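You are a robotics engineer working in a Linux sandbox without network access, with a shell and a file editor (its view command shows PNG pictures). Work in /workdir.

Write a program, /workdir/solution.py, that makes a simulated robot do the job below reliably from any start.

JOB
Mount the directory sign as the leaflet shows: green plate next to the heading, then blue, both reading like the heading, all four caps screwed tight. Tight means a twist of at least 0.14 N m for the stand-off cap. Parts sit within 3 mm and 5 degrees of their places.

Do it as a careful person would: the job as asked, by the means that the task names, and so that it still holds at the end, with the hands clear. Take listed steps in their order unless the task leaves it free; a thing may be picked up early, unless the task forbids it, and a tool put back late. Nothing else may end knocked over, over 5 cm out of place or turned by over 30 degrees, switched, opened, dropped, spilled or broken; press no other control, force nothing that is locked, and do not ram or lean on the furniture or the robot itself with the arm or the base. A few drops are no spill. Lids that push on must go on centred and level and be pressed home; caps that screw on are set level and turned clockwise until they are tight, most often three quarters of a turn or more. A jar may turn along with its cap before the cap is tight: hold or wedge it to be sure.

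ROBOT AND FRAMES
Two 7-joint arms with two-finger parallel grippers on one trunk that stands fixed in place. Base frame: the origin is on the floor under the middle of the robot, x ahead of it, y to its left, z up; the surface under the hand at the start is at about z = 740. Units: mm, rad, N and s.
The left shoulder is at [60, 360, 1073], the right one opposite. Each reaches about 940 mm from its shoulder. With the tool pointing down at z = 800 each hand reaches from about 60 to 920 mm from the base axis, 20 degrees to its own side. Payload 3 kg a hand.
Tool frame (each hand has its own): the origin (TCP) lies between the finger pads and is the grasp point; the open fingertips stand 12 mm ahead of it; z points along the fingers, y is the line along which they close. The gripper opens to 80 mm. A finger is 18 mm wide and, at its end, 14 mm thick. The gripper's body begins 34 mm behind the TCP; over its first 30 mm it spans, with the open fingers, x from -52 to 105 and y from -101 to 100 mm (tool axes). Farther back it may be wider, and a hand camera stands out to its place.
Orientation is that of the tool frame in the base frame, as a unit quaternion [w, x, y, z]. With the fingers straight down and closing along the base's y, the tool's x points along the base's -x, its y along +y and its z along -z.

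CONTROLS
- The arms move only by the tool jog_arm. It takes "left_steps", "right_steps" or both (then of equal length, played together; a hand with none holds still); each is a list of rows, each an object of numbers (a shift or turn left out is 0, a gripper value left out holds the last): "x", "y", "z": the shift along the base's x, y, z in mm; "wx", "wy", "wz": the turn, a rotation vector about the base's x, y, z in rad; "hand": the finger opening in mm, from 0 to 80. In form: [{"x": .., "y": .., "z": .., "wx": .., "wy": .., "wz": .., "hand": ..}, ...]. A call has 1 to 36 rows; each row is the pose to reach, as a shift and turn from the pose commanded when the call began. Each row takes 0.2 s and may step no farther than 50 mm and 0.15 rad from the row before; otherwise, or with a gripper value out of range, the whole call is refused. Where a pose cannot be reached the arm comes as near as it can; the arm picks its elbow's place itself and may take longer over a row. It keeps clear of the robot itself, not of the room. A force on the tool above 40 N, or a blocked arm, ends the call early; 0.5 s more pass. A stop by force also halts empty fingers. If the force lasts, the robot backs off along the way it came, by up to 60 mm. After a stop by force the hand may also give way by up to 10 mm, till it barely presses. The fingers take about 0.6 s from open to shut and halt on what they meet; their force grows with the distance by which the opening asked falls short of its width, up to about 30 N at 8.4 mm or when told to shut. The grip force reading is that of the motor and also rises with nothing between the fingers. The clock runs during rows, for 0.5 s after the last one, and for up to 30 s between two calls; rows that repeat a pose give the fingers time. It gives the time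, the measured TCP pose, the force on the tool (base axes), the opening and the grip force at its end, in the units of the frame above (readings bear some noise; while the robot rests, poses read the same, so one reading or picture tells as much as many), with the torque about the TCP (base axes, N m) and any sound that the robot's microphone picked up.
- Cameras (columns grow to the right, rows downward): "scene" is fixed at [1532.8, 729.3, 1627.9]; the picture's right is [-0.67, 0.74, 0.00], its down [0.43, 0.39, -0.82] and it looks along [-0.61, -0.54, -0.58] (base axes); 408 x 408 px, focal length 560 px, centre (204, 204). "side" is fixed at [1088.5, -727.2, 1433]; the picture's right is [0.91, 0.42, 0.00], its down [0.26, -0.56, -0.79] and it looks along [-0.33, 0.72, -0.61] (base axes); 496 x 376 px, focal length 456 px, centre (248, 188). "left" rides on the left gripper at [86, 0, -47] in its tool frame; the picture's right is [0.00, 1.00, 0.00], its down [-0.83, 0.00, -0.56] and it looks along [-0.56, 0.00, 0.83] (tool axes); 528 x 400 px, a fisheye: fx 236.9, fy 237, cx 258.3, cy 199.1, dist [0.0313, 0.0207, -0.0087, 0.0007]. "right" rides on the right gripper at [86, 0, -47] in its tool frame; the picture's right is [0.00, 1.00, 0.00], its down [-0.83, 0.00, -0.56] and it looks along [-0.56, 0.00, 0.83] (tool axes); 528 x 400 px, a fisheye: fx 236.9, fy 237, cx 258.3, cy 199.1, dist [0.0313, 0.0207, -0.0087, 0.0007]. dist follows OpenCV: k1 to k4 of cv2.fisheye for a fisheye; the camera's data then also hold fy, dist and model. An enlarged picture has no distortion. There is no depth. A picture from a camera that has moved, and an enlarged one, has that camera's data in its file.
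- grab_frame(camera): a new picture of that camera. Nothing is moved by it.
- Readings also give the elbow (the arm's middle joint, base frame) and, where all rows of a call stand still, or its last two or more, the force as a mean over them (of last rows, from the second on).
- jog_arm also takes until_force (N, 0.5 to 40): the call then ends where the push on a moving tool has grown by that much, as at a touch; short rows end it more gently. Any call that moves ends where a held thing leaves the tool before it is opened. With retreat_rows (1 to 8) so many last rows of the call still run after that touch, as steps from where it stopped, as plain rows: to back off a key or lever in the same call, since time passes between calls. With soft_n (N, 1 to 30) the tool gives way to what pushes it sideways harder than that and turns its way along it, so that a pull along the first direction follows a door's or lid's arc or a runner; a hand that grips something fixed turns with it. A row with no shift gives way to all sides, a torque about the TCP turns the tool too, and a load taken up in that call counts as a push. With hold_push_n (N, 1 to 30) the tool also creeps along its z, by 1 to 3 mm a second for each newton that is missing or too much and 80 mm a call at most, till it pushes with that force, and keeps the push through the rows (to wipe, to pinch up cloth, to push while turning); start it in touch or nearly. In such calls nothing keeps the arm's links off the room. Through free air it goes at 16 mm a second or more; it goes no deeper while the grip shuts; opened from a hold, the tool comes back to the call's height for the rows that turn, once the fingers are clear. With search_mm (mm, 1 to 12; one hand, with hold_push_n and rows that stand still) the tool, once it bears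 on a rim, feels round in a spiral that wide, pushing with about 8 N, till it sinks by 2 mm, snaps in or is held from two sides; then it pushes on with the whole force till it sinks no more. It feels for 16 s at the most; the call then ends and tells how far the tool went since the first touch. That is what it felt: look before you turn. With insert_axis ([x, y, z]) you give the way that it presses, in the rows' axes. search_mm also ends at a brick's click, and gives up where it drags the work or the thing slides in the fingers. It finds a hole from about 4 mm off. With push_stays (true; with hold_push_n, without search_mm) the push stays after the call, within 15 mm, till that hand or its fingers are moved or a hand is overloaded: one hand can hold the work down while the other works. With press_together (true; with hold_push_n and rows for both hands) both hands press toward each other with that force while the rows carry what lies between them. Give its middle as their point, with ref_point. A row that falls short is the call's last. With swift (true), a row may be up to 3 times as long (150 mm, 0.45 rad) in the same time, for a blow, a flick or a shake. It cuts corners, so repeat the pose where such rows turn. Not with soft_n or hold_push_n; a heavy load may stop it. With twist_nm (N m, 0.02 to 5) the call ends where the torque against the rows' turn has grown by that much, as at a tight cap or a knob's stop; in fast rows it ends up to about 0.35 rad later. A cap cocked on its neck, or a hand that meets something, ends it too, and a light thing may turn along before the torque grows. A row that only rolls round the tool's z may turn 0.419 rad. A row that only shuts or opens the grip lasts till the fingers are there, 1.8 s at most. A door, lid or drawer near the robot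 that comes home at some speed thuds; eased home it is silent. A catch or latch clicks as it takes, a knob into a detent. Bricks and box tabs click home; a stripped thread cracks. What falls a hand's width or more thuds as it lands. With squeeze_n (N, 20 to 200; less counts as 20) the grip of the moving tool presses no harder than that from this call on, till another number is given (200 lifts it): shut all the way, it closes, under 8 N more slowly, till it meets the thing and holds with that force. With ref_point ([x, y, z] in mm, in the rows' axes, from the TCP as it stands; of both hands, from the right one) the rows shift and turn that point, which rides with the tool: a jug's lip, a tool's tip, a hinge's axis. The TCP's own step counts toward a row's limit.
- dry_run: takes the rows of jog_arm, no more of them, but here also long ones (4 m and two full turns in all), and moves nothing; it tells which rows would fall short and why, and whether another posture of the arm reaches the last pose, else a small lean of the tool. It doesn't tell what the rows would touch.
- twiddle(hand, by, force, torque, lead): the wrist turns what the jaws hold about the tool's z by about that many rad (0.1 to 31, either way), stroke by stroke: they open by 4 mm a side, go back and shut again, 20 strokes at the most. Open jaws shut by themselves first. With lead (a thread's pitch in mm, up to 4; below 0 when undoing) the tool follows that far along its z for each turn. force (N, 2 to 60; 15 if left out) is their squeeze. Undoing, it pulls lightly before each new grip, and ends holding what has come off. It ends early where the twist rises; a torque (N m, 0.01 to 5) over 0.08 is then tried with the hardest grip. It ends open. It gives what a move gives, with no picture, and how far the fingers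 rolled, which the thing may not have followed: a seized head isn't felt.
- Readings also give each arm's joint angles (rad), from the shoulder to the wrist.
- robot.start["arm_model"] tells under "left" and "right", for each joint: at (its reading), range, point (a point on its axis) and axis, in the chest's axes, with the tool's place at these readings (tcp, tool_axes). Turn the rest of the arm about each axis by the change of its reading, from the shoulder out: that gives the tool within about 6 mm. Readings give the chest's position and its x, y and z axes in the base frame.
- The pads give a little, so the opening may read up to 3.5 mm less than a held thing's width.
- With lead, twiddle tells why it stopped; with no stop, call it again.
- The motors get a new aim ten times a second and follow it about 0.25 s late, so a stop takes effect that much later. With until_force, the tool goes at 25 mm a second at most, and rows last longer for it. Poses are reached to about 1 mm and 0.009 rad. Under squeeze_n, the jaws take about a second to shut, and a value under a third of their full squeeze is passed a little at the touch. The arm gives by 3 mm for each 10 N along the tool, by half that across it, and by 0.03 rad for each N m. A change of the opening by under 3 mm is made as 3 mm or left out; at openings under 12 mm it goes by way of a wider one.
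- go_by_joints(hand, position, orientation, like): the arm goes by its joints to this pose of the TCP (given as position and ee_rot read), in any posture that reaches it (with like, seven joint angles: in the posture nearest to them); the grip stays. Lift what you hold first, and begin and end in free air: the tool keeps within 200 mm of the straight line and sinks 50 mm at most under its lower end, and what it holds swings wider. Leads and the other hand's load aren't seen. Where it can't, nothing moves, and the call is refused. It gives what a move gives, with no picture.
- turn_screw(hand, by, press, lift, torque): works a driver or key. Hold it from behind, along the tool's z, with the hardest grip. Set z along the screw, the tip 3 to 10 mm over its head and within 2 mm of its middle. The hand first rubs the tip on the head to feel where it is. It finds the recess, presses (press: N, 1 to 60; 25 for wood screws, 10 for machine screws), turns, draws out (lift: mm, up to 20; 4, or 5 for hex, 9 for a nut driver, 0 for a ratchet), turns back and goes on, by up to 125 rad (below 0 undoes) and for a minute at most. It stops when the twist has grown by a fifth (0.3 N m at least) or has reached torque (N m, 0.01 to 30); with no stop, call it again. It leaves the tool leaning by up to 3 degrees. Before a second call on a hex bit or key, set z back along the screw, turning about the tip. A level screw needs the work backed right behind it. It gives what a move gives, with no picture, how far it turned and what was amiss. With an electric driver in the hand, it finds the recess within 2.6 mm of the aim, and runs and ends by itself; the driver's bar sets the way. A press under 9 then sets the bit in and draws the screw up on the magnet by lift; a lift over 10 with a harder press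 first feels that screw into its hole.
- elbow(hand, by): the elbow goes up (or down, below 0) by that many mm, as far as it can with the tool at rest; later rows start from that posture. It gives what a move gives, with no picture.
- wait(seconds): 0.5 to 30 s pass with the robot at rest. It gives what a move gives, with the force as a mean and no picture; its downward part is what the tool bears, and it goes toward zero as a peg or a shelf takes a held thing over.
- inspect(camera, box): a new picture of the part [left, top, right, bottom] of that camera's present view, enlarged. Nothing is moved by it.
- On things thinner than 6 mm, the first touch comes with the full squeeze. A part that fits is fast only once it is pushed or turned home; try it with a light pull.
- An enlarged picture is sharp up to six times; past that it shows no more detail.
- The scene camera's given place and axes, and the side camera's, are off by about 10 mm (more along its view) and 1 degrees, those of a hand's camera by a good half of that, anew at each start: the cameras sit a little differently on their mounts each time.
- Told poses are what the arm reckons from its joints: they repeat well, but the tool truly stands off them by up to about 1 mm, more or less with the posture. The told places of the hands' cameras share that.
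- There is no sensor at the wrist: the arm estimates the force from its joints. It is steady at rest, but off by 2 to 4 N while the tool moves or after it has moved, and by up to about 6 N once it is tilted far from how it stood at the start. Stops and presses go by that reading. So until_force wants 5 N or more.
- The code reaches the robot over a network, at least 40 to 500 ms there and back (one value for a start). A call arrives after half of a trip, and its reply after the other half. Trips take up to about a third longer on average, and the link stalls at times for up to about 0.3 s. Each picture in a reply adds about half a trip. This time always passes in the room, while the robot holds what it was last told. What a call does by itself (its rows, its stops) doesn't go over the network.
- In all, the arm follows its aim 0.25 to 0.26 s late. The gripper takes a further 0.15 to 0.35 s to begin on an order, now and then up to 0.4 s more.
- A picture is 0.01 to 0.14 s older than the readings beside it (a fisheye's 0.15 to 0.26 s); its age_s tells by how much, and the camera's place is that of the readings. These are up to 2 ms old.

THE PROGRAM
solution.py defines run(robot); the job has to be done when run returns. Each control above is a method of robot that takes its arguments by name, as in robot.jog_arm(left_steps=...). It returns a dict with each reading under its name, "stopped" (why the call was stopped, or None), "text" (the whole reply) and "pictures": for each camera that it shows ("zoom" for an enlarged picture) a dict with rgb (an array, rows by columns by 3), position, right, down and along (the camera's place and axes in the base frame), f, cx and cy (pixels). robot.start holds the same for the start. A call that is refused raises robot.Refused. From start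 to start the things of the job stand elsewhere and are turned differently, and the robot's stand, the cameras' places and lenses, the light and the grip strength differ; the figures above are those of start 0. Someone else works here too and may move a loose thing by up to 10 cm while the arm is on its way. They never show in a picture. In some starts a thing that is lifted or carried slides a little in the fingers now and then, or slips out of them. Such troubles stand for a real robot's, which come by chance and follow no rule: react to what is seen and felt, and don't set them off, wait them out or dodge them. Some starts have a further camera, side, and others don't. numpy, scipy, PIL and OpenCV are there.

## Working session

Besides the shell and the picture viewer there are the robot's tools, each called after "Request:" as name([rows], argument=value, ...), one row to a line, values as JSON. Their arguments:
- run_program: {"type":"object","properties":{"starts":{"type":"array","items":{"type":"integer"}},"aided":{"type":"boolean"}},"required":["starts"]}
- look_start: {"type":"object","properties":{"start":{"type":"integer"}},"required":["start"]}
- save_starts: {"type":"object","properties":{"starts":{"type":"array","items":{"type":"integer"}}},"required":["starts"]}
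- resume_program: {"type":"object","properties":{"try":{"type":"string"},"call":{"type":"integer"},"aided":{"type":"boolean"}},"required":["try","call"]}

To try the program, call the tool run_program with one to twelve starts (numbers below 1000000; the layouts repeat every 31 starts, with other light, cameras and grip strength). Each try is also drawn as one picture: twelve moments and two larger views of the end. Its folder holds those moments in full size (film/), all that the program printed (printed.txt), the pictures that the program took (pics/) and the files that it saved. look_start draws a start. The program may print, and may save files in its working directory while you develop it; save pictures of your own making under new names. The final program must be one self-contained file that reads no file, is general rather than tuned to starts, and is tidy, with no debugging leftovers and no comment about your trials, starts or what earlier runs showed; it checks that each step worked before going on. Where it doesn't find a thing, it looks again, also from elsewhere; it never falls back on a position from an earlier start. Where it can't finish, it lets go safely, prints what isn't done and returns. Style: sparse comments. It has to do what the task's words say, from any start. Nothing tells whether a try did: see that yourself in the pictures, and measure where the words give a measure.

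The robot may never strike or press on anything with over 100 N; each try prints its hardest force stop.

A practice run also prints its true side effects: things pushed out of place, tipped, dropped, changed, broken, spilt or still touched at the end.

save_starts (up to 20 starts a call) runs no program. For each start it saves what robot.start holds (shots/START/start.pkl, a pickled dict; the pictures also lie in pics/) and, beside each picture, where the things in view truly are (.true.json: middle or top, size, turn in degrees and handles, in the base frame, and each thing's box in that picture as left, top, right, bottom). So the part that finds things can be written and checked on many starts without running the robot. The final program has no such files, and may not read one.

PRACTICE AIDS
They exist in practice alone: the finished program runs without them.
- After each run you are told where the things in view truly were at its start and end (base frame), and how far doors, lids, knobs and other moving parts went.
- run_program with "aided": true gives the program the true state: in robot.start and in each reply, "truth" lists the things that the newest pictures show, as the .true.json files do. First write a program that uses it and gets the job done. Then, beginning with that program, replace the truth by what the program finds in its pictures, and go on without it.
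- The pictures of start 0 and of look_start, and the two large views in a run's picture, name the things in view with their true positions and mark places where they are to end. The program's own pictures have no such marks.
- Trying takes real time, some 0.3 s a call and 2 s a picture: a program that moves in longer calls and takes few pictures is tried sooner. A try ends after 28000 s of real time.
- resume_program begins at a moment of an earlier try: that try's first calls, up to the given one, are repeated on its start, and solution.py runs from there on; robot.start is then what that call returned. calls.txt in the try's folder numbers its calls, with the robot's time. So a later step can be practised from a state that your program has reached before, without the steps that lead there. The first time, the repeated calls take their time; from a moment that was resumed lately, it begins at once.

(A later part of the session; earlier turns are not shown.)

```bash
cd /workdir && cat src/p1_base.py src/p2_view.py src/p3_survey.py
```

```text
"""Mounts the directory sign in the leaflet's order: barrels, green plate, blue plate, caps.

Units are mm, rad, N and s, in the robot's base frame. A frame is a pair (origin, axes).
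"""
from contextlib import suppress
from dataclasses import dataclass
from itertools import groupby, product

import cv2
import numpy as np
from scipy.optimize import least_squares
from scipy.spatial.transform import Rotation

X, Y, Z = np.eye(3)

TABLE = 740.0
BOARD_TOP = TABLE + 6
RAIL_TOP = TABLE + 18
PANEL_TOP = TABLE + 16.8
BARREL_TOP = PANEL_TOP + 20
PLATE_TOP = BARREL_TOP + 5
STUD_TOP = PANEL_TOP + 32

BOARD_HALF = np.array([150.0, 125.0])
RAIL_SPAN, RAIL_HALF = 80.0, np.array([5.0, 92.0])
PANEL_HALF = np.array([140.0, 98.0])
PLATE_HALF = np.array([125.0, 27.0, 2.5])
RULE_ROW, RULE_HALF = 58.0, np.array([125.0, 1.2])
STUD_SPAN, STUD_RADIUS = 108.0, 3.0
PLATE_ROW = {"green": 18.0, "blue": -58.0}
ARROW_SIDE = {"green": 1, "blue": -1}
STUDS = [np.array([side * STUD_SPAN, row, 0]) for row in PLATE_ROW.values() for side in (-1, 1)]
LEAFLET_HALF, LEAFLET_HEIGHT, LEAFLET_LEAN, LEAFLET_DEPTH = 210.0, 265.0, 135.0, 193.0


@dataclass(frozen=True)
class Kind:
    name: str
    radius: float
    height: float
    bevels: tuple
    bore: float


BARREL = Kind("barrel", 9.5, 20.0, (0.5, 0.5), 3.5)
CAP = Kind("cap", 10.85, 14.0, (0.5, 1.05), 3.2)


class Miss(Exception):
    """A step did not work out and may be tried again."""


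class Unreachable(Miss):
    """A move was not begun, for lack of reach or room."""


class Stuck(Exception):
    """A step did not work out in several tries."""


def unit(v):
    return v / np.linalg.norm(v, axis=-1, keepdims=True)


def turn(rotvec):
    return cv2.Rodrigues(np.asarray(rotvec, float))[0]


def rotvec(R):
    return Rotation.from_matrix(R).as_rotvec()


def swing(a, b):
    """The shortest turn that takes the direction a to b."""
    normal = np.cross(a, b)
    sine = np.linalg.norm(normal)
    return normal / sine * np.arctan2(sine, a @ b) if sine > 1e-9 else np.pi * X * (a @ b < 0)


def wrap(angle):
    return (angle + np.pi) % (2 * np.pi) - np.pi


def heading(v):
    return np.arctan2(v[1], v[0])


def level(angle):
    return np.array([np.cos(angle), np.sin(angle), 0.0])


def at_height(p, z):
    return np.array([p[0], p[1], z])


def apart(a, b):
    return np.hypot(a[0] - b[0], a[1] - b[1])


def flat_frame(x, y, yaw, z):
    return np.array([x, y, z], float), turn(yaw * Z)


def to_world(frame, points):
    return frame[0] + np.asarray(points) @ frame[1].T


def to_local(frame, points):
    return (np.asarray(points) - frame[0]) @ frame[1]


def within(frame, points, half):
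    return np.all(np.abs(to_local(frame, points)[..., :2]) < half[:2], -1)


def compose(frame, inner):
    return to_world(frame, inner[0]), frame[1] @ inner[1]


def relative(frame, outer):
    return to_local(frame, outer[0]), frame[1].T @ outer[1]


def shifted(frame, by):
    return frame[0] + by, frame[1]


def nudged(frame, x):
    """The frame after a shift x[:3] and a turn x[3:6], both along its own axes."""
    return compose(frame, (x[:3], turn(x[3:6])))


def step_between(a, b):
    """The shift and turn, in the base's axes, from one frame to another."""
    return np.r_[b[0] - a[0], rotvec(b[1] @ a[1].T)]


def stepped(frame, step):
    return frame[0] + step[:3], turn(step[3:]) @ frame[1]


def mismatch(a, b, lever=100):
    return np.linalg.norm(step_between(a, b) * [1, 1, 1, lever, lever, lever])


def grid(*axes):
    return np.stack(np.meshgrid(*axes, indexing="ij"), -1).reshape(-1, len(axes)).astype(float)


def corners(half):
    return grid(*[(-h, h) for h in half])


def crosses_box(eye, points, low, high):
    """Whether the lines of sight from eye to the points pass through a box."""
    ray = points - eye
    ray = np.where(np.abs(ray) < 1e-9, 1e-9, ray)
    a, b = (np.asarray(low) - eye) / ray, (np.asarray(high) - eye) / ray
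    enter, leave = np.minimum(a, b).max(-1), np.maximum(a, b).min(-1)
    return (enter < leave) & (enter < 1) & (leave > 0)


@dataclass(eq=False)
class Part:
    """A barrel or cap; a cap's axis points from its bore to its closed top."""
    kind: Kind
    centre: np.ndarray
    axis: np.ndarray

    @property
    def tilt(self):
        return np.arccos(np.clip(self.axis[2], -1, 1))

    @property
    def foot(self):
        return self.centre - self.axis * self.kind.height / 2

    @property
    def half_height(self):
        return self.kind.height / 2 * abs(self.axis[2]) + self.kind.radius * np.sin(self.tilt)

    def placed(self, frame):
        return Part(self.kind, to_world(frame, self.centre), frame[1] @ self.axis)

    def seen_from(self, frame):
        return Part(self.kind, to_local(frame, self.centre), self.axis @ frame[1])


# ---------------------------------------------------------------- pictures and edge fitting

class Camera:
    """A hand camera at one moment; mount is how it sits off its told place, in its own axes."""

    def __init__(self, picture, told, tool, opening, mount):
        self.focal = np.array([picture["f"], picture.get("fy", picture["f"])])
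        self.middle = np.array([picture["cx"], picture["cy"]]) - 0.5
        self.dist = picture["dist"] if picture.get("model") == "fisheye" else None
        self.size = np.array(picture["rgb"].shape[1::-1])
        self.told, self.tool, self.opening = told, tool, opening
        self.blockers = []
        self.correct(mount)

    def correct(self, mount):
        self.eye, self.axes = nudged(self.told, mount)

    def pixels(self, points):
        return project((points - self.eye) @ self.axes, self.focal, self.dist) + self.middle

    def scale(self, point):
        return self.focal[0] / max((point - self.eye) @ self.axes[:, 2], 1)

    def sees(self, points, border=3):
        q = self.pixels(points)
        seen = np.all((q > border) & (q < self.size - 1 - border), -1)
        if self.dist is not None:
            seen &= np.linalg.norm(q - self.middle, axis=-1) < 1.1 * self.focal[0]
        eye, local = to_local(self.tool, self.eye), to_local(self.tool, points)
        local[..., 1] = np.abs(local[..., 1])
        gap = self.opening / 2
        for low, high in (([-10, gap - 0.7, -14], [10, gap + 16, 13]),
                          ([-13, gap + 3, -40], [13, gap + 32, -10]),
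                          ([-55, -110, -120], [34, 110, -33])):
            seen &= ~crosses_box(eye * [1, 0, 1], local, low, high)
        for frame, half in self.blockers:
            seen &= ~crosses_box(to_local(frame, self.eye), to_local(frame, points), -half, half)
        return seen


class View(Camera):
    def __init__(self, picture, tool, opening, mount):
        super().__init__(picture, told_frame(picture), tool, opening, mount)
        self.smooth = cv2.GaussianBlur(picture["rgb"].astype(np.float32), (0, 0), 0.8)
        self.fields = {}

    def colours(self, points):
        return sample(self.smooth, self.pixels(points))

    def field(self, blur):
        if blur not in self.fields:
            self.fields[blur] = edge_field(self.smooth, blur)
        return self.fields[blur]


def told_frame(picture):
    u, _, vt = np.linalg.svd([picture[key] for key in ("right", "down", "along")])
    return np.array(picture["position"], float), (u @ vt).T


def edge_field(image, blur):
    """Edge direction as a doubled angle, with a length that levels off at 1 for clear edges."""
    soft = cv2.GaussianBlur(image, (0, 0), blur)
    gx, gy = (cv2.Sobel(soft, -1, *order) * (blur + 0.5) / 8 for order in ((1, 0), (0, 1)))
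    xx, yy, xy = (gx * gx).sum(2), (gy * gy).sum(2), (gx * gy).sum(2)
    return np.dstack([xx - yy, 2 * xy]) / (xx + yy + 30)[..., None]


def project(rays, focal, dist):
    if dist is None:
        return focal * rays[..., :2] / np.maximum(rays[..., 2:], 1e-3)
    off = np.maximum(np.linalg.norm(rays[..., :2], axis=-1, keepdims=True), 1e-9)
    angle = np.minimum(np.arctan2(off, rays[..., 2:]), 1.7)
    return focal * rays[..., :2] / off * angle * (1 + sum(k * angle ** (2 * i + 2) for i, k in enumerate(dist)))


def sample(image, pixels):
    listed = np.clip(pixels, -2, 4000).reshape(-1, 2).astype(np.float32)
    rows = np.resize(listed, (len(listed) // 1024 + 1, 1024, 2))
    values = cv2.remap(image, rows, None, cv2.INTER_LINEAR, borderMode=cv2.BORDER_REPLICATE)
    values = values.reshape(rows.size // 2, -1)
    return values[:len(listed)].reshape(*pixels.shape[:-1], values.shape[1])


# An outline is an array of rows [point, tangent, weight]; hidden edges have the weight 0.

def segment(a, b, count, weight=1.0):
    points = a + (b - a) * (np.arange(count)[:, None] + 0.5) / count
    return np.c_[points, np.tile(np.r_[unit(b - a), weight], (count, 1))]


def arc(centre, u, v, radius, start, end, count, weight=1.0):
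    a = start + (end - start) * (np.arange(count)[:, None] + 0.5) / count
    return np.c_[centre + radius * (np.cos(a) * u + np.sin(a) * v), np.cos(a) * v - np.sin(a) * u,
                 np.full(count, weight)]


def facing(eye, point, axis, radius):
    """Axes across a cylinder, the first toward the eye, and the half angle of its visible side."""
    toward = eye - point - axis * ((eye - point) @ axis) + 1e-6
    u = unit(toward)
    return u, np.cross(axis, u), np.arccos(min(radius / np.linalg.norm(toward), 0.999))


def flanks(foot, top, u, v, radius, half, count, weight=1.0):
    sides = (radius * (np.cos(half) * u + side * np.sin(half) * v) for side in (-1, 1))
    return [segment(foot + side, top + side, count, weight * (half > 0.5)) for side in sides]


def part_outline(part, eye):
    kind, axis = part.kind, part.axis
    u, v, half = facing(eye, part.centre, axis, kind.radius)
    ends = [part.centre + side * axis * (kind.height / 2 - bevel) for side, bevel in zip((-1, 1), kind.bevels)]
    rows = flanks(*ends, u, v, kind.radius, half, 8)
    for side, end, bevel in zip((-1, 1), ends, kind.bevels):
        face = part.centre + side * axis * kind.height / 2
        shown = side * (unit(eye - face) @ axis) > 0.12
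        rows.append(arc(end, u, v, kind.radius, -half, half, 14, float(half > 0.5 and (not shown or bevel > 0.7))))
        rows.append(arc(face, u, v, kind.radius - bevel, 0, 2 * np.pi, 28, float(shown)))
        rows.append(arc(face, u, v, kind.bore, 0, 2 * np.pi, 12, float(shown and (side < 0 or kind is BARREL))))
    return np.vstack(rows)


def stud_outline(tip, floor, eye):
    u, v, half = facing(eye, tip, Z, STUD_RADIUS)
    foot = at_height(tip, tip[2] - STUD_TOP + floor)
    return np.vstack(flanks(foot, tip - Z, u, v, STUD_RADIUS, half, 10)
                     + [arc(foot, u, v, STUD_RADIUS, -1.2, 1.2, 6, float(floor == PANEL_TOP and half > 1)),
                        arc(tip, u, v, STUD_RADIUS - 1, 0, 2 * np.pi, 14)])


def rule_outline(panel):
    rows = []
    for side in (-1, 1):
        row = RULE_ROW + side * RULE_HALF[1]
        rows.append(segment(*to_world(panel, [[-RULE_HALF[0], row, 0], [RULE_HALF[0], row, 0]]), 30))
        end = side * RULE_HALF[0]
        rows.append(segment(*to_world(panel, [[end, RULE_ROW - 0.4, 0], [end, RULE_ROW + 0.4, 0]]), 3))
    return np.vstack(rows)


def rim_outline(frame, half, eye, count):
    """The silhouette of a slab seen from above; frame lies in its middle."""
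    rows, local = [], to_local(frame, eye)
    for a, b in ((0, 1), (1, 0)):
        for side in (-1, 1):
            ends = np.zeros((2, 3))
            ends[:, a], ends[:, b] = side * half[a], (half[b] - 5) * np.array([-1, 1])
            ends[:, 2] = half[2] * (-1 if side * local[a] > half[a] else 1)
            rows.append(segment(*to_world(frame, ends), int(count * half[b] / half[0]) + 2))
    return np.vstack(rows)


def hole_outline(plate, side):
    return arc(to_world(plate, [side * STUD_SPAN, 0, PLATE_HALF[2]]), *plate[1].T[:2], 4.0, 0, 2 * np.pi, 24)


def plate_outline(plate, eye):
    return np.vstack([rim_outline(plate, PLATE_HALF, eye, 50), hole_outline(plate, -1), hole_outline(plate, 1)])


def normals(view, outline):
    q = view.pixels(outline[:, :3])
    along = unit(view.pixels(outline[:, :3] + 0.1 * outline[:, 3:6]) - q + 1e-12)
    return q, along[:, ::-1] * [-1, 1]


def visible(view, outline):
    return outline[(outline[:, 6] > 0) & view.sees(outline[:, :3])]


def agreement(field, pixels, n):
    return (sample(field, pixels) * np.c_[n[:, 0] ** 2 - n[:, 1] ** 2, 2 * n[:, 0] * n[:, 1]]).sum(-1)


def support(view, outline, blur, shifts=np.zeros((1, 3))):
    """For each shift of the outline, its summed agreement with the picture's edges; and the points' count."""
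    outline = visible(view, outline)
    pixels = view.pixels(outline[:, :3] + shifts[:, None])
    return agreement(view.field(blur), pixels, normals(view, outline)[1]).sum(1), len(outline)


def nearest_edges(view, outline, reach):
    q, n = normals(view, outline)
    steps = np.arange(-reach - 1, reach + 1.01, 0.5)
    lines = q[:, None] + steps[:, None] * n[:, None]
    profile = sum(sample(view.smooth, lines + k * (n[:, ::-1] * [1, -1])[:, None]) for k in (-1.2, 0, 1.2)) / 3
    slope = np.linalg.norm(profile[:, 2:] - profile[:, :-2], axis=2)
    before, here, after, steps = slope[:, :-2], slope[:, 1:-1], slope[:, 2:], steps[2:-2]
    merit = (here >= before) * (here >= after) * here / (here + 10) * np.exp(-0.5 * (steps / reach) ** 2)
    best = np.arange(len(q)), merit.argmax(1)
    a, b, c = before[best], here[best], after[best]
    offset = steps[best[1]] + np.clip(0.25 * (a - c) / np.minimum(a - 2 * b + c, -1e-6), -0.5, 0.5)
    weight = outline[:, 6] * view.sees(outline[:, :3], reach + 2)
    return q + offset[:, None] * n, n, weight * (merit[best] > 0) * (b > 2) * b / (b + 10), weight


def fit_edges(views, model, guess, spread, reaches):
    """Fits the parameters of model(x, view) to the edges; also gives the share of the outline that was found."""
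    x, spread = np.array(guess, float), np.array(spread, float)
    free = np.flatnonzero(spread)
    for reach in reaches:
        matches = [nearest_edges(view, model(x, view), reach) for view in views]
        weight, in_sight = (np.concatenate([m[i] for m in matches]) for i in (2, 3))

        def residuals(y):
            return np.concatenate([((view.pixels(model(y, view)[:, :3]) - m[0]) * m[1]).sum(1)
                                   for view, m in zip(views, matches)])

        error = residuals(x)
        jacobian = np.stack([(residuals(x + 1e-3 * spread * (np.arange(len(x)) == i)) - error) * 1e3
                             for i in free], 1)
        weight = weight * (np.abs(jacobian).max(1) < 3e3)
        step, drift = np.zeros(len(free)), (x - guess)[free] / spread[free]
        for _ in range(6):
            w = weight / (1 + ((error + jacobian @ step) / (0.3 * reach)) ** 2)
            step = -np.linalg.solve(jacobian.T @ (jacobian * w[:, None]) + np.eye(len(free)),
                                    jacobian.T @ (w * error) + drift)
        x[free] += step * spread[free]
    found = (weight > 0.25) & (np.abs(residuals(x)) < 0.6 * reaches[-1])
    return x, found.sum() / max(in_sight.sum(), 12)


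# ---------------------------------------------------------------- finding things on the table

CELL = 3.0
CHART = np.stack(np.broadcast_arrays(*np.ix_(np.arange(260, 1080, CELL), np.arange(-640, 640, CELL)), 0), -1)


class Chart:
    """Views redrawn as seen from straight above at a height, in colours relative to the table's."""

    def __init__(self, views, z):
        self.points = CHART + np.multiply.outer(z, Z)
        self.layers = []
        for view in views:
            seen = cv2.erode(view.sees(self.points).astype(np.uint8), np.ones((5, 5))) > 0
            weight = seen * unit(view.eye - self.points)[..., 2] ** 4
            colour = view.colours(self.points) + 2
            self.layers.append((weight, colour / table_colour(colour[seen])))
        self.cover = sum(weight for weight, _ in self.layers)
        self.edges = [self.mean(lambda colour: edge_field(100 * colour, 1.2)[..., i]) for i in (0, 1)]

    def mean(self, feature):
        total = sum(weight * feature(colour) for weight, colour in self.layers)
        return (total / (self.cover + 0.01)).astype(np.float32)

    def search(self, lines, mask, inside, outside, yaws, count, allowed=lambda yaw: 1):
        """The best places (score, x, y, yaw) for a shape with edges on the lines and the mask only inside."""
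        best, best_yaw = np.full(mask.shape, -np.inf), np.zeros(mask.shape)
        half = int(np.linalg.norm(np.vstack([lines[:, :3], inside, outside]), axis=1).max() / CELL) + 2

        def gather(image, points, weights):
            kernel = np.zeros((2 * half + 1,) * 2, np.float32)
            np.add.at(kernel, tuple(np.rint(points[:, :2] / CELL).astype(int).T + half), weights / len(points))
            return cv2.filter2D(image, -1, kernel, borderType=cv2.BORDER_CONSTANT)

        for yaw in yaws:
            R = turn(yaw * Z).T
            doubled = 2 * (heading(lines[:, 3:].T) + yaw)
            score = (gather(self.edges[0], lines[:, :3] @ R, np.cos(doubled))
                     - gather(self.edges[1], lines[:, :3] @ R, np.sin(doubled))
                     + gather(mask, inside @ R, 1.0) - gather(mask, outside @ R, 0.7)) * allowed(yaw)
            best_yaw[score > best] = yaw
            best = np.maximum(best, score)
        return [(best[at], *self.points[at][:2], best_yaw[at]) for at in peaks(best, count, 100)]

    def rectangles(self, half, mask, count=1):
        inside = grid(*(np.linspace(8 - h, h - 8, 14) for h in half), [0])
        return self.search(border(half), mask, inside, border(half + 10)[:, :3], np.radians(range(0, 180, 2)), count)


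def table_colour(colours):
    tint, middle = np.log(colours[:, ::2] / colours[:, 1:2]), np.zeros(2)
    for _ in range(8):
        distance = np.linalg.norm(tint - middle, axis=1)
        near = distance <= max(0.15, np.quantile(distance, 0.05))
        middle = np.median(tint[near], 0)
    return np.median(colours[near], 0)


def tints(colour):
    return np.log(colour[..., 0] / colour[..., 1]), np.log(colour[..., 2] / colour[..., 1]), colour.mean(-1)


def is_board(colour):
    red, blue, light = tints(colour)
    return (red > 0.1) & (blue < -1.35 * red) & (blue > -0.9) & (light > 0.95)


def is_panel(colour):
    red, blue, _ = tints(colour)
    return (red > 0.08) & (blue < -0.04) & ~is_board(colour)


def is_paper(colour):
    red, blue, light = tints(colour)
    return (light > 1.1) & (np.abs(red - 0.05) < 0.15) & (np.abs(blue + 0.1) < 0.22)


def is_plate(colour, name):
    red, blue, _ = tints(colour)
    return (red < -0.15) & (blue < 0) if name == "green" else (red < 0) & (blue > 0.2)


def is_either_plate(colour):
    return is_plate(colour, "green") | is_plate(colour, "blue")


def peaks(score, count, spacing):
    score, found = score.astype(np.float32), []
    for _ in range(count):
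        found.append(np.unravel_index(score.argmax(), score.shape))
        cv2.circle(score, (int(found[-1][1]), int(found[-1][0])), int(spacing / CELL), -9, -1)
    return found


def border(half):
    ring = np.array([[1, 1, 0], [-1, 1, 0], [-1, -1, 0], [1, -1, 0], [1, 1, 0]]) * np.r_[half, 0]
    return np.vstack([segment(a, b, int(np.linalg.norm(b - a) / 4)) for a, b in zip(ring, ring[1:])])


def fit_flat(views, frame, outline, reaches):
    """Refines the place and turn of something that lies flat; outline takes a frame and the eye."""
    x, share = fit_edges(views, lambda x, view: outline(nudged(frame, x), view.eye), np.zeros(6),
                         [10, 10, 0, 0, 0, 0.05], reaches)
    return nudged(frame, x), share


def slab_outline(half, thickness):
    return lambda top, eye: rim_outline(shifted(top, -thickness / 2 * Z), np.r_[half, thickness / 2], eye, 40)


def find_panel(views, before):
    """The panel's frame lies in the middle of its face, with y toward the heading."""
    chart = Chart(views, PANEL_TOP - 3)
    mask = chart.mean(is_panel)
    if before is not None:
        mask += chart.mean(is_either_plate) * within(before, chart.points, PANEL_HALF + 100)
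    places = chart.rectangles(PANEL_HALF, mask, 3)
    score, x, y, yaw = max(places, key=lambda p: p[0] - (0 if before is None else 0.001 * apart(p[1:], before[0])))
    if score < 1.05:
        raise Miss("the panel is not to be seen")
    outline = slab_outline(PANEL_HALF, PANEL_TOP - TABLE)
    panel, _ = fit_flat(views, flat_frame(x, y, yaw, PANEL_TOP), outline, (6, 4, 3, 2))
    choices = [panel, compose(panel, flat_frame(0, 0, np.pi, 0))]
    if before is not None:
        return max(choices, key=lambda choice: choice[1][:, 0] @ before[1][:, 0])
    lettering = [max(heading_contrast(view, choice) for view in views) for choice in choices]
    if max(lettering) < 1.5 * min(lettering):
        raise Miss("the panel's heading is not to be seen")
    return choices[np.argmax(lettering)]


def heading_contrast(view, panel):
    points = to_world(panel, grid(np.arange(-60, 61, 2), np.arange(66, 87, 2), [0]))
    return np.ptp(np.quantile(view.colours(points)[:, 1], [0.1, 0.9])) * view.sees(points).all()


def find_boards(views):
    chart = Chart(views, BOARD_TOP)
    mask = chart.mean(lambda colour: is_board(colour) | is_either_plate(colour))
    outline = slab_outline(BOARD_HALF, BOARD_TOP - TABLE)
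    return [fit_flat(views, flat_frame(x, y, yaw, BOARD_TOP), outline, (5, 3, 2))[0]
            for score, x, y, yaw in chart.rectangles(BOARD_HALF, mask, 2) if score > 0.7]


def leaflet_outline(leaflet, _):
    """The leaflet's frame lies in the middle of its lower edge, with x pointing out of its face."""
    low, high = (to_world(leaflet, [[x, -LEAFLET_HALF, z], [x, LEAFLET_HALF, z]])
                 for x, z in ((0, 0), (-LEAFLET_LEAN, LEAFLET_HEIGHT)))
    return np.vstack([segment(*low, 50), segment(*high, 20), segment(low[0], high[0], 30), segment(low[1], high[1], 30)])


def find_leaflet(views, panel):
    chart = Chart(views, TABLE + 1)
    along = np.linspace(8 - LEAFLET_HALF, LEAFLET_HALF - 8, 50)
    outside = np.vstack([grid([9, 16], along, [0]), grid(np.linspace(-12, 0, 10), [-235, -222, 222, 235], [0])])

    def faces_panel(yaw):
        offset = (panel[0] - chart.points) @ turn(yaw * Z)
        return (np.abs(offset[..., 0] - 270) < 180) & (np.abs(offset[..., 1]) < 250)

    places = chart.search(segment(-LEAFLET_HALF * Y, LEAFLET_HALF * Y, 100), chart.mean(is_paper),
                          grid([-12, -6], along, [0]), outside, np.radians(range(0, 360, 3)), 4, faces_panel)
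    guesses = [compose(flat_frame(x, y, yaw, TABLE + 1), flat_frame(0, slide, 0, 0))
               for _, x, y, yaw in places for slide in range(-120, 121, 6)]
    guess = max(guesses, key=lambda frame: sum(support(v, leaflet_outline(frame, v.eye), 2.5)[0][0] for v in views))
    leaflet, share = fit_flat(views, guess, leaflet_outline, (8, 6, 4, 3, 2))
    if share < 0.36:
        raise Miss("the leaflet is not to be seen")
    return leaflet


def find_plate(views, name):
    """A plate's frame, on the rack or wherever it has fallen; it may be half a turn off."""
    best = 0.55, None
    for z in RAIL_TOP + 3, TABLE + 5, BARREL_TOP, STUD_TOP + 3:
        chart = Chart(views, z)
        score, x, y, yaw = chart.rectangles(PLATE_HALF[:2], chart.mean(lambda colour: is_plate(colour, name)))[0]
        plate = flat_frame(x, y, yaw, z)
        for spread, reaches in ([4, 4, 8, 0, 0.1, 0.03], (8, 6, 4)), ([3, 3, 4, 0.005, 0.05, 0.02], (6, 4, 3, 2)):
            plate, share = fit_plate(views, plate, spread, reaches)
        if score > 0.6 and share > best[0]:
            best = share, plate
        if best[0] > 0.8:
            break
    if best[1] is None:
        raise Miss(f"the {name} plate is not to be seen")
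    return best[1]


def fit_plate(views, plate, spread, reaches):
    x, share = fit_edges(views, lambda x, view: plate_outline(nudged(plate, x), view.eye), np.zeros(6), spread, reaches)
    return nudged(plate, x), share


def turn_to_read(views, plate, name):
    """Turns a plate's frame so that x runs in its reading direction, as its arrow tells."""
    u, v = np.meshgrid(np.arange(44.0, 104), np.arange(-21.0, 22), indexing="ij")
    arrow = (u > 60) & (np.abs(v) < np.where(u < 74, 5, 89 - u))
    arrow = cv2.GaussianBlur(arrow.astype(np.float32), (0, 0), 1.5)[5:-5, 3:-3]
    match = {1: 0, -1: 0}
    for side in match:
        points = to_world(plate, np.dstack([side * u, v, np.full_like(u, PLATE_HALF[2])]))
        for view in views:
            if view.sees(points).all():
                red = view.colours(points)[..., 0]
                ink = red - red[:, [1, 2, -3, -2]].mean(1, keepdims=True)
                match[side] = max(match[side], cv2.matchTemplate(ink, arrow, cv2.TM_CCOEFF_NORMED).max())
    side = max(match, key=match.get)
    if match[side] < max(0.8, match[-side] + 0.08):
        raise Miss(f"the {name} plate's arrow is not to be seen")
    return compose(plate, flat_frame(0, 0, np.pi * (side != ARROW_SIDE[name]), 0))


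def find_blobs(views, floor, likelihood):
    """Spots that differ from their surroundings, the clearest and likeliest first."""
    chart = Chart(views, cv2.blur(floor(CHART), (5, 5)) + 8)

    def oddness(colour):
        image = np.clip(110 * colour, 0, 255).astype(np.uint8)
        odd = np.minimum(np.linalg.norm(image - cv2.medianBlur(image, 17).astype(np.float32), axis=2), 70)
        odd = cv2.dilate(cv2.erode(odd, np.ones((2, 2)), anchor=(0, 0)), np.ones((2, 2)), anchor=(1, 1))
        return cv2.GaussianBlur(odd, (0, 0), 1.7)

    odd = chart.mean(oddness)
    rods = [cv2.line(np.zeros((17, 17), np.uint8), *(tuple(int(round(8 + end * v)) for v in level(angle)[:2])
                                                    for end in (-8, 8)), 1) for angle in np.arange(12) * np.pi / 12]
    streaks = np.max([cv2.morphologyEx(odd, cv2.MORPH_OPEN, rod) for rod in rods], 0)
    score = (odd - streaks) * likelihood(chart.points)
    summits = score * (score == cv2.dilate(score, np.ones((5, 5))))
    return [chart.points[at] for at in peaks(summits, 40, 18) if summits[at] > 2]
```

```bash
cd /workdir && cat src/p6_arm.py src/p7_plan.py
```

```text
# ---------------------------------------------------------------- the arms

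UPPER_ARM, FOREARM, ELBOW_OFFSET, WRIST_OFFSET, WRIST_HEIGHT = 326.6, 392.8, 82.5, 88.0, 207.0
WRIST_NEAR, WRIST_REACH, UPRIGHT_REACH = 260.0, 716.0, 790.0
LINK_MARGIN = 14
SPIN_MIDDLE, SPIN_RANGE = 0.785, 2.862
HIGH = 1075.0
WAY_HEIGHTS = (805, 830, 870, 920, 990, HIGH)
SQUEEZE = 34
PLAY = 11
CAP_FLAT, RIPPLE = np.pi / 5, 0.08
YAWS = np.radians(range(-180, 180, 15))


def tool_axes(yaw):
    """Fingers down; at yaw 0 the camera is on the robot's side of them."""
    return turn(yaw * Z) @ np.diag([-1.0, 1.0, -1.0])


def hand_spheres(opening):
    finger = np.vstack([grid((-7, 0, 7), (3, 7, 12), (10, 2, -6), [3]), grid((-5, 5), (9, 14), [-18], [7]),
                        [[0, 18, -28, 13]]]) + [0, opening / 2, 0, 0]
    return np.vstack([finger, finger * [1, -1, 1, 1],
                      grid((-22, 22), range(-92, 93, 23), (-44, -68, -92), [13]),
                      grid((-42, 55, 78, 100), (-8, 8), (-44, -66), [13]),
                      grid([0], [0], (-130, -170, -210, -250), [56])])


def placed_spheres(frame, spheres):
    return np.c_[to_world(frame, spheres[:, :3]), spheres[:, 3]]


class Link:
    """The robot and its latest readings."""

    def __init__(self, robot):
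        self.robot, self.state = robot, robot.start

    def call(self, control, **arguments):
        try:
            reply = getattr(self.robot, control)(**arguments)
        except self.robot.Refused as refusal:
            raise Miss(f"{control} was refused: {refusal}") from refusal
        if "left_position" in reply:
            self.state = reply
        return reply


class Arm:
    def __init__(self, link, world, name):
        self.link, self.world, self.name = link, world, name
        self.side = 1 if name == "left" else -1
        self.shoulder = np.add(link.state["chest position"], link.state["arm_model"][name]["point"][0])
        self.sample_picture = link.state["pictures"][name]
        self.lens = relative(self.pose, told_frame(self.sample_picture))
        self.mount, self.calibrated = np.zeros(6), False
        self.load, self.width = None, 0.0
        self.aim, self.setbacks = self.pose, []

    def reading(self, key):
        return np.array(self.link.state[f"{self.name}_{key}"], float)

    @property
    def pose(self):
        return self.reading("position"), Rotation.from_quat(np.roll(self.reading("ee_rot"), -1)).as_matrix()

    @property
    def opening(self):
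        return float(self.reading("opening"))

    # Geometry

    def coordinates(self, pose):
        """Position, lean and a yaw that is counted on from the middle of the last joint's range."""
        lean = swing(-Z, pose[1][:, 2])
        yaw = heading(-(turn(-lean) @ pose[1])[:, 0])
        middle = self.middle_yaw(pose[0])
        return np.r_[pose[0], lean[:2], middle + wrap(yaw - middle)]

    def middle_yaw(self, point):
        return heading(point - self.shoulder) - self.side * SPIN_MIDDLE

    def posture(self, pose):
        """With the elbow up: the wrist's distance from the shoulder, the last joint's slack, the arm as spheres."""
        z = pose[1][:, 2]
        flange = pose[0] - WRIST_HEIGHT * z
        forearm = unit(unit(flange - self.shoulder) - 0.6 * Z)
        for _ in range(4):
            out = unit(forearm - z * (forearm @ z))
            wrist = flange - WRIST_OFFSET * out
            span = np.linalg.norm(wrist - self.shoulder)
            along = (wrist - self.shoulder) / span
            up = unit(Z - along * along[2])
            run = np.clip((UPPER_ARM ** 2 - FOREARM ** 2 + span ** 2) / (2 * span), -UPPER_ARM, UPPER_ARM)
            rise = np.sqrt(UPPER_ARM ** 2 - run ** 2)
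            slope = np.arctan2(rise, span - run) + np.arcsin(ELBOW_OFFSET / FOREARM)
            forearm = along * np.cos(slope) - up * np.sin(slope)
        spin = np.arctan2(np.cross(out, pose[1][:, 0]) @ z, -out @ pose[1][:, 0])
        slack = SPIN_RANGE - max(abs(wrap(spin + self.side * SPIN_MIDDLE)),
                                 abs(self.coordinates(pose)[5] - self.middle_yaw(pose[0])))
        if forearm @ z > 0.988 or out @ along < 0.3:
            slack = -1
        across, elbow = np.cross(z, out), self.shoulder + run * along + rise * up
        spheres = [[*(wrist - back * forearm + aside * across), radius] for back, aside, radius in
                   [(320, 0, 65), (240, 0, 65), (160, 0, 65), (80, 0, 62), (0, 0, 60),
                    (0, 80, 54), (0, -80, 54), (100, 70, 46), (100, -70, 46)]]
        spheres += [[*(elbow + share * (end - elbow) + aside * across), radius] for end, share, aside, radius in
                    [(wrist, 0, 52, 59), (wrist, 0, -52, 59), (wrist, 0, 0, 59), (wrist, 0.2, 0, 60), (wrist, 0.4, 0, 54),
                     (self.shoulder, 0.2, 0, 56), (self.shoulder, 0.4, 0, 56)]]
        return span, slack, np.array(spheres), elbow

    def load_spheres(self):
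        if self.load is None:
            return np.zeros((0, 4))
        if isinstance(self.load, Part):
            return np.array([[*self.load.centre, 13]])
        return placed_spheres(self.load[1], grid(np.linspace(-123, 123, 15), (-25, 0, 25), [0], [4]))

    def cost(self, pose, opening, obstacles):
        """0 for an easy pose, more for a cramped one, infinite for one that is out of reach or touches something."""
        span, slack, links, _ = self.posture(pose)
        before_trunk = pose[0][0] - 0.35 * max(-self.side * pose[0][1], 0)
        if not WRIST_NEAR < span < WRIST_REACH or slack < 0.25 or before_trunk < 300:
            return np.inf
        hand_room, link_room = obstacles.room(placed_spheres(pose, hand_spheres(opening))), obstacles.room(links)
        if hand_room < 2 or link_room < -LINK_MARGIN:
            return np.inf
        strain = 25 * max(0.6 - slack, 0) + 0.05 * max(span - 670, 0) + 0.7 * max(span - 707, 0)
        return max(10 - min(hand_room, link_room), 0) + 2 * max(2 - link_room, 0) + strain

    def path(self, poses):
        frames = []
        stops = [self.coordinates(pose) for pose in poses]
        pace = 33 if self.load is None else 20
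        for a, b in zip(stops, stops[1:]):
            count = int(max(np.linalg.norm((b - a)[:3]) / pace, np.linalg.norm((b - a)[3:]) / 0.115) + 0.95)
            frames += [(c[:3], turn([*c[3:5], 0]) @ tool_axes(c[5])) for c in np.linspace(a, b, count + 1)[1:]]
        return frames or [poses[-1]]

    def route(self, goal, opening):
        """The lowest free way to the goal: up, if need be out from the leaflet, across and down."""
        obstacles = self.world.obstacles()
        hand = np.vstack([hand_spheres(opening), self.load_spheres()])

        def margins(pose):
            span, slack, links, _ = self.posture(pose)
            room = obstacles.room(np.vstack([placed_spheres(pose, hand), links]))
            return np.array([room, WRIST_REACH + 1 - span, span + 10 - WRIST_NEAR, 20 * (slack - 0.2)])

        start = self.pose
        least = np.minimum([10, 0, 0, 0], np.minimum(margins(start), np.maximum(margins(goal), [-LINK_MARGIN, -3, -3, -3])) - 1)
        out = 0 * X if self.world.leaflet is None else self.world.leaflet[1][:, 0]
        top = max(start[0][2], goal[0][2])
        ways = grid(WAY_HEIGHTS[self.load is None:], (0, 50, 110), (0, 1)) if out.any() else [(HIGH, 0, 1)]
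        for height, stand_off, over in sorted(ways, key=lambda way: way[0] + 0.5 * way[1] + way[2]):
            ends = [(at_height(p, max(height, top if over else p[2])), R) for p, R in (start, goal)]
            between = [shifted(end, out * max(stand_off + 60 - (end[0] - self.world.leaflet[0]) @ out, 0))
                       for end in ends] if stand_off else []
            frames = self.path([start, ends[0], *between, ends[1], goal])
            if all((margins(frame) >= least).all() for frame in frames):
                return frames
        raise Unreachable(f"the {self.name} arm has no free way")

    # Moving

    def jog(self, steps, opening=None, closed_rows=0, **options):
        """Runs rows of shift and turn; gives whether the call was stopped."""
        rows = [dict(zip(("x", "y", "z", "wx", "wy", "wz"), map(float, step))) for step in steps]
        if opening is not None:
            rows[closed_rows:] = [dict(row, hand=float(opening)) for row in rows[closed_rows:]]
        stopped = self.link.call("jog_arm", **{f"{self.name}_steps": rows}, **options)["stopped"]
        # Rows count from the commanded pose, round which the measured one scatters.
        aim = stepped(self.aim, steps[-1])
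        share = 1 if stopped or mismatch(aim, self.pose) > 2.5 else 0.25
        self.aim = stepped(aim, share * step_between(aim, self.pose))
        if self.load is not None and (self.opening < self.width - 4 or "left the tool" in (stopped or "")):
            self.load, self.world.lost_at = None, self.pose[0]
            raise Miss("what was held has slipped out")
        return bool(stopped)

    def follow(self, frames, opening=None):
        """Ends with rows that stand still, so that the next picture is one of the arm at rest."""
        for first in range(0, len(frames), 24):
            steps = [step_between(self.aim, frame) for frame in frames[first:first + 24]]
            if self.jog(steps + 2 * steps[-1:], opening):
                self.give_up(frames[-1], "was stopped on its way")

    def glide(self, goal, pace=20, **options):
        """Goes straight; gives whether the call was stopped."""
        step = step_between(self.aim, goal)
        count = int(max(np.linalg.norm(step[:3]) / pace, np.linalg.norm(step[3:]) / 0.1)) + 1
        return self.jog(np.linspace(0 * step, step, min(count, 36) + 1)[1:], **options)

    def travel(self, goal, opening=None):
        self.follow(self.route(goal, max(self.opening, opening or 0)), opening)
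        if np.linalg.norm(self.reading("elbow") - self.posture(self.pose)[3]) > 70:
            self.link.call("elbow", hand=self.name, by=200)
        if mismatch(self.pose, goal) > 8:
            self.give_up(goal, "fell short of its goal")

    def give_up(self, goal, why):
        self.setbacks.append(goal)
        raise Miss(f"the {self.name} arm {why}")

    def lower(self, goal):
        """Goes gently to the goal or to a touch; gives how far it stayed short."""
        self.glide(goal, pace=3, until_force=7)
        return np.linalg.norm(goal[0] - self.pose[0])

    def rise(self, by=40):
        self.glide(shifted(self.aim, by * Z))

    def park(self):
        home = np.array([420, self.side * 450, HIGH + 15]), tool_axes(0)
        if np.linalg.norm(home[0] - self.pose[0]) > 10:
            self.travel(home)

    def grip(self, width, give=3.5):
        self.jog([np.zeros(6)], 0, squeeze_n=SQUEEZE)
        self.width = self.opening
        if not width - give < self.width < width + 2.5:
            self.release(width + 12)
            raise Miss("the fingers did not close on the thing as expected")

    def release(self, opening):
        self.load = None
        self.jog([np.zeros(6)], opening)

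    def roll(self, angle, sink=0.0, **options):
        """Turns the tool about its own axis, clockwise from above if the angle is positive; gives how far it went."""
        before = self.coordinates(self.pose)[5]
        step = np.r_[-sink * Z, angle * self.pose[1][:, 2]]
        self.jog(np.linspace(0 * step, step, int(abs(angle) / 0.4) + 2)[1:], **options)
        return before - self.coordinates(self.pose)[5]

    def slips_round(self):
        """Turns slowly on a gripped cap; gives whether it held, so that the fingers rode over two of its flats."""
        openings = []
        for _ in range(12):
            self.roll(CAP_FLAT / 6)
            openings.append(self.opening)
        first, second = np.fft.rfft(np.reshape(openings, (2, 6)))[:, 1] / 3
        return (first * second.conjugate()).real > RIPPLE ** 2

    # Looking

    def camera(self, pose):
        return Camera(self.sample_picture, compose(pose, self.lens), pose, self.opening, self.mount)

    def has_in_view(self, pose, point):
        camera = self.camera(pose)
        camera.blockers = [self.world.leaflet_face()]
        return camera.sees(point + 14 * DIRECTIONS, 30).all() and abs(camera.pixels(point)[0] - camera.middle[0]) < 150

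    def frame(self):
        picture = self.link.call("grab_frame", camera=self.name)["pictures"][self.name]
        return View(picture, self.pose, self.opening, self.mount)

    def zoom(self, points, margin):
        camera = self.camera(self.pose)
        q = camera.pixels((np.reshape(points, (-1, 1, 3)) + margin * DIRECTIONS).reshape(-1, 3))
        half = np.clip(np.ptp(q, axis=0).max() / 2, 44, 150)
        middle = np.clip((q.min(0) + q.max(0)) / 2, half, camera.size - half)
        box = [int(v) for v in np.r_[middle - half, middle + half]]
        picture = self.link.call("inspect", camera=self.name, box=box)["pictures"]["zoom"]
        return View(picture, self.pose, self.opening, self.mount)


# ---------------------------------------------------------------- planning

GRIP_HEIGHT = 15.3
PITCHES = (0, 0.2, -0.2, -0.35, 0.4, 0.5, 0.6, 0.7, 0.77, 0.85)
PANEL_GYRATION = 21000.0


@dataclass
class Grasp:
    arm: Arm
    pose: tuple
    width: float
    opening: float
    cost: float
    give: float = 3.5
    slide: np.ndarray = 0


def backed_off(pose, distance):
    """The pose drawn upward within the plane between the fingers."""
    across = pose[1][:, 1]
    return shifted(pose, distance * unit(Z - across * across[2]))


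def approach_cost(arm, pose, opening, obstacles):
    worst = 0
    for distance in (0, 15, 45):
        worst = max(worst, arm.cost(backed_off(pose, distance), opening, obstacles))
        if worst == np.inf:
            return worst
    for failed in arm.setbacks:
        off, alike = apart(failed[0], pose[0]), (failed[1] * pose[1]).sum(0)
        worst += 25 * (off < 20) * (1 + (alike[0] > 0.9)) + 45 * (off < 3 and abs(alike[1]) > 0.97)
    return worst + 0.5 * abs(arm.coordinates(pose)[5] - arm.coordinates(arm.pose)[5])


def part_grasps(arm, part, pitches):
    """The ways to take a part, best first. At pitch 0 a standing part is taken along its axis."""
    if apart(part.centre, arm.shoulder) > UPRIGHT_REACH + 110:
        return []
    kind, obstacles = part.kind, arm.world.obstacles(part)
    if abs(part.axis[2]) > 0.7:
        up, lift = part.axis * np.sign(part.axis[2]), GRIP_HEIGHT - kind.height / 2
        holds = [(turn(swing(Z, up)) @ tool_axes(yaw), 2 * kind.radius) for yaw in YAWS]
    else:
        up, lift = Z, GRIP_HEIGHT - kind.radius
        holds = [(tool_axes(heading(part.axis) + k * np.pi / 2), (2 * kind.radius, kind.height)[k % 2]) for k in range(4)]
    grasps = []
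    for higher, play in (0, PLAY), (3.5, PLAY / 2):
        for (axes, width), pitch in product(holds, pitches):
            point = part.centre + (lift + higher + 2.2 * abs(pitch) ** 0.5) * up - 3.5 * np.sin(pitch) * axes[:, 0]
            pose = point, axes @ turn(pitch * Y)
            cost = approach_cost(arm, pose, width + play, obstacles) + 6 * abs(pitch) + 15 * abs(axes[2, 1]) + 5 * higher
            if cost < np.inf:
                grasps.append(Grasp(arm, pose, width, width + play, cost))
        if len(grasps) >= len(pitches):
            break
    return sorted(grasps, key=lambda grasp: grasp.cost)


def makeshift_grasps(arm, part):
    """Ways to pinch a hemmed-in part askew or off its middle, and to slide it clear before it is lifted."""
    if apart(part.centre, arm.shoulder) > UPRIGHT_REACH + 60:
        return []
    kind, obstacles, grasps = part.kind, arm.world.obstacles(part), []
    heights = (0.5, 4, 6.5) if abs(part.axis[2]) > 0.7 else (0.5, 4)
    for yaw, pitch, aside, higher in product(YAWS, (0, -0.3, 0.3), (-6.5, -3.5, 0, 3.5, 6.5), heights):
        axes = tool_axes(yaw)
        along = min(abs(axes[:, 1] @ part.axis), 1)
        width = kind.height * along + 2 * kind.radius * np.sqrt(1 - along ** 2)
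        point = part.centre + (GRIP_HEIGHT - part.half_height + higher + 3 * abs(pitch)) * Z + aside * axes[:, 0]
        pose, slide = (point, axes @ turn(pitch * Y)), 1.3 * aside * axes[:, 0]
        cost = approach_cost(arm, pose, width + PLAY / 2, obstacles)
        if cost < np.inf and arm.cost(shifted(pose, slide), width, obstacles) < np.inf:
            cost += 30 + 20 * abs(pitch) + abs(aside) + 2 * higher + 25 * along * (1 - along ** 2)
            grasps.append(Grasp(arm, pose, width, width + PLAY / 2, cost, width - CAP.height + 3.5, slide))
    return sorted(grasps, key=lambda grasp: grasp.cost)


def landing(held):
    """How a held part is set down as upright as the hand allows: its tilt, and the tool's pose over the spot."""
    kind, hand, options = held.kind, hand_spheres(2 * held.kind.radius + PLAY), []
    for axis in (held.axis, -held.axis) if kind is BARREL else (held.axis,):
        righting = swing(tool_axes(0) @ axis, Z)
        for share in np.linspace(0, 1, int(np.linalg.norm(righting) / 0.04) + 2):
            axes = turn(share * righting) @ tool_axes(0)
            part = Part(kind, axes @ held.centre, axes @ axis)
            origin = (part.half_height + 1.5) * Z - part.centre
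            if (hand[:, :3] @ axes[2] - hand[:, 3]).min() + origin[2] > 1:
                options.append((part.tilt, (origin, axes)))
    if not options:
        raise Miss(f"the {kind.name} sits too deep between the fingers")
    best = min(options, key=lambda option: option[0])
    stands_up = best[0] < np.arctan2(kind.radius, kind.height / 2) - 0.14
    return best if stands_up else min(options, key=lambda option: abs(option[0] - np.pi / 2))


def set_down_pose(arm, held, takers, near):
    """A pose that sets the held part on a free spot from which one of the takers can lift it upright."""
    tilt, inner = landing(held)
    kind, obstacles, found = held.kind, arm.world.obstacles(), []

    def detour(spot):
        return apart(spot, near) + 300 * (spot[2] != BOARD_TOP)

    for spot in sorted(arm.world.free_spots(), key=detour):
        nearby = [taker for taker in takers if apart(spot, taker.shoulder) < UPRIGHT_REACH - 15]
        if not nearby or apart(spot, arm.shoulder) > UPRIGHT_REACH:
            continue
        poses = [compose((spot, turn(yaw * Z)), inner) for yaw in YAWS]
        # A part that will still lie is best righted next if it lies across the arm's reach.
        outward = unit(at_height(spot - arm.shoulder, 0)) * (tilt > 1.2)
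        costs = [approach_cost(arm, pose, 2 * kind.radius + PLAY, obstacles) + 15 * abs(pose[1] @ held.axis @ outward)
                 for pose in poses]
        if min(costs) < np.inf:
            again = [grasp.cost for taker in nearby
                     for grasp in part_grasps(taker, Part(kind, spot + kind.height / 2 * Z, Z), [0])[:6]]
            if len(again) >= 6:
                found.append((min(costs) + np.mean(again) + 0.03 * detour(spot), poses[np.argmin(costs)]))
        if len(found) == 40 or sum(cost < 25 for cost, _ in found) == 10:
            break
    return min(found, key=lambda option: option[0])[1] if found else None


def turning_range(arm, index):
    """The longest run of yaws through which the hand is free to turn over a stud."""
    world = arm.world
    point, obstacles = world.stud(index, world.stud_floor(index) + GRIP_HEIGHT), world.obstacles(index)
    if apart(point, arm.shoulder) > UPRIGHT_REACH:
        return []
    yaws = arm.middle_yaw(point) + np.linspace(-2.25, 2.25, 19)
    runs = groupby(yaws, lambda yaw: arm.cost((point, tool_axes(yaw)), 2 * CAP.radius + PLAY, obstacles) < 8)
    return max((list(run) for free, run in runs if free), key=len, default=[])


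def stud_workers(arms, index):
    return [arm for arm in arms if len(turning_range(arm, index)) > 5]


def plate_grasp(arms, name):
    """The best way to take a plate across its width that also brings it to its seat."""
    world, grasps = arms[0].world, []
    obstacles, width = world.obstacles(name), 2 * PLATE_HALF[1]
    for arm, end, offset, lift in product(arms, (0, np.pi), (28, 36, 46), (0, 6, 11.7)):
        inner = compose(flat_frame(0, 0, end, lift), (-offset * X, tool_axes(0)))
        pose = compose(world.plates[name], inner)
        past_hole = to_world(world.plates[name], -(STUD_SPAN + 7) * level(end) + PLATE_HALF[2] * Z)
        cost = approach_cost(arm, pose, width + 16, obstacles) + 0.1 * offset + 2 * lift
        cost += 12 * (not arm.camera(pose).sees(past_hole))
        if cost < np.inf:
            cost += approach_cost(arm, compose(world.plate_seat(name), inner), width + 7, obstacles)
            grasps.append(Grasp(arm, pose, width, width + 16, cost))
    if not grasps:
        raise Miss(f"there is no way to take the {name} plate")
    best = min(grasps, key=lambda grasp: grasp.cost)
    return best if best.cost < np.inf else None


def within_reach(arms, place):
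    """Whether the work at a place, which is a stud's index or a plate's name, can be done."""
    return bool(plate_grasp(arms, place) if place in PLATE_ROW else stud_workers(arms, place))


def flat(points):
    return np.asarray(points)[..., :2] @ [1, 1j]


def trail(centre, turned, stud, step):
    """The panel's centre and turn, as complex numbers, after it has trailed behind a stud for a short step."""
    lever = -stud * turned
    spin = np.exp(-1j * (lever.conjugate() * step).imag / (np.abs(lever) ** 2 + PANEL_GYRATION))
    return centre + step + lever * (spin - 1), turned * spin


def stud_pull(arms, index, shift):
    """The arm and its grasp for pulling the panel by a stud, or None."""
    world, grasps = arms[0].world, []
    obstacles = world.obstacles(index)
    for arm, yaw, pitch in product(arms, YAWS, (0, -0.3, 0.3)):
        point = world.stud(index, max(STUD_TOP - 8, world.stud_floor(index) + 14.5 + 7 * abs(pitch)))
        if apart(point, arm.shoulder) < UPRIGHT_REACH:
            pose = point, tool_axes(yaw) @ turn(pitch * Y)
            cost = sum(approach_cost(arm, shifted(pose, k * shift), 18, obstacles) for k in (0, 1))
            cost += 30 * abs(pitch) + 6 * abs(np.cos(yaw - heading(shift)))
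            grasps.append(Grasp(arm, pose, 2 * STUD_RADIUS, 18, cost))
    return min((grasp for grasp in grasps if grasp.cost < np.inf), key=lambda grasp: grasp.cost, default=None)


def plan_drag(arms, places, crowded):
    """The first of a few pulls that bring the places within reach, the first above all, and free the crowded parts."""
    world = arms[0].world
    studs, rim = flat(STUDS)[:, None], flat(border(PANEL_HALF)[::4])[:, None]
    plate_arm = min(arms, key=lambda arm: sum(apart(plate[0], arm.shoulder) for plate in world.plates.values()))
    part_arm = min(arms, key=lambda arm: sum(apart(part.centre, arm.shoulder) for part in world.parts))
    distances = world.obstacles("panel").distances(CHART.reshape(-1, 3) + (TABLE + 4) * Z)
    room = distances.min(0).reshape(CHART.shape[:2]).T.copy()

    def clearance(centre, turned):
        cells = (centre + rim * turned - flat(CHART[0, 0])) / CELL
        return sample(room, np.dstack([cells.real, cells.imag])).min((0, 2))

    def overreach(points, some=arms):
        return np.min([np.abs(points - flat(arm.shoulder)) for arm in some], 0) - UPRIGHT_REACH

    def awkwardness(tips):
        from_leaflet = ((tips - flat(world.leaflet[0])) / flat(world.leaflet[1][:, 0])).real
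        over = dict(enumerate(np.maximum(overreach(tips), 74 - from_leaflet)))
        over.update(zip(PLATE_ROW, overreach((tips[::2] + tips[1::2]) / 2, [plate_arm])))
        over = np.array([over[place] for place in places])
        weights = np.r_[90, 22 * 0.9 ** np.arange(len(places) - 1)]
        return (weights @ (np.clip(1 + over / 16, 0, 1) + (over > -3)) + 2 * np.maximum(over[0], 0)
                + 6 * (overreach(tips, [part_arm]) > -8).sum(0))

    # A row of the search holds the centre, the turn, the effort so far, and the first pull's stud and shift.
    beam, plans = np.array([[flat(world.panel[0]), flat(world.panel[1][:, 0]), 0, 0, 0]]), []
    pulls = grid(sorted(set(range(4)) - world.filled[CAP]), YAWS)
    for depth in range(4):
        rows = np.repeat(beam, len(pulls), 0)
        index, angle = np.tile(pulls, (len(beam), 1)).T
        stud, step, found = studs[index.astype(int), 0], 10 * np.exp(1j * angle), []
        start, least = rows[:, 0] + stud * rows[:, 1], np.minimum(clearance(*rows.T[:2]) - 0.3, 5)
        free = np.ones(len(rows), bool)
        for count in range(1, 15):
            rows[:, 0], rows[:, 1] = trail(rows[:, 0], rows[:, 1], stud, step)
            rows[:, 2] += 1 + 15 * (count == 1)
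            if depth == 0:
                rows[:, 3], rows[:, 4] = index, count * step
            free &= np.any([overreach(np.array([start, start + count * step]), [arm]).max(0) < 0 for arm in arms], 0)
            free[free] = clearance(*rows[free].T[:2]) > least[free]
            found.append(rows[free])
        found = np.vstack(found)
        costs = awkwardness(found[:, 0] + studs * found[:, 1]) + found[:, 2].real
        for part in crowded:
            costs += 3 * np.maximum(40 - np.abs(found[:, 0] + rim * found[:, 1] - flat(part.centre)).min(0), 0)
        found, costs = found[costs.argsort()], np.sort(costs)
        cells = np.rint([found[:, 0].real / 14, found[:, 0].imag / 14, np.angle(found[:, 1]) / 0.07])
        best = np.sort(np.unique(cells, axis=1, return_index=True)[1])[:1200]
        beam, plans = found[best], plans + list(zip(costs[best], found[best]))
    for _, row in sorted(plans, key=lambda plan: plan[0])[:40]:
        index, shift = int(row[3].real), np.array([row[4].real, row[4].imag, 0])
        grasp = stud_pull(arms, index, shift)
        if grasp:
            return grasp, index, shift
    raise Miss("the panel cannot be drawn")


def lookouts(arm, point, height):
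    """Poses at a height from which the hand's camera sees a point, with their costs."""
    obstacles, homeward = arm.world.obstacles(), unit(at_height(arm.shoulder - point, 0))
    for back, out in sorted(product((0, 40, 80, 120, 160), (0, 50, 100)), key=sum):
        place = at_height(point, height) + back * homeward + out * arm.world.leaflet[1][:, 0]
        if apart(place, arm.shoulder) < UPRIGHT_REACH - 10:
            poses = [(place, tool_axes(yaw)) for yaw in arm.middle_yaw(place) + np.linspace(-2.2, 2.2, 17)]
            costs = [approach_cost(arm, pose, arm.opening, obstacles) + 0.05 * (back + out) for pose in poses]
            found = [(cost, pose) for cost, pose in zip(costs, poses) if cost < 18 and arm.has_in_view(pose, point)]
            if len(found) > 2:
                return found
    return []
```

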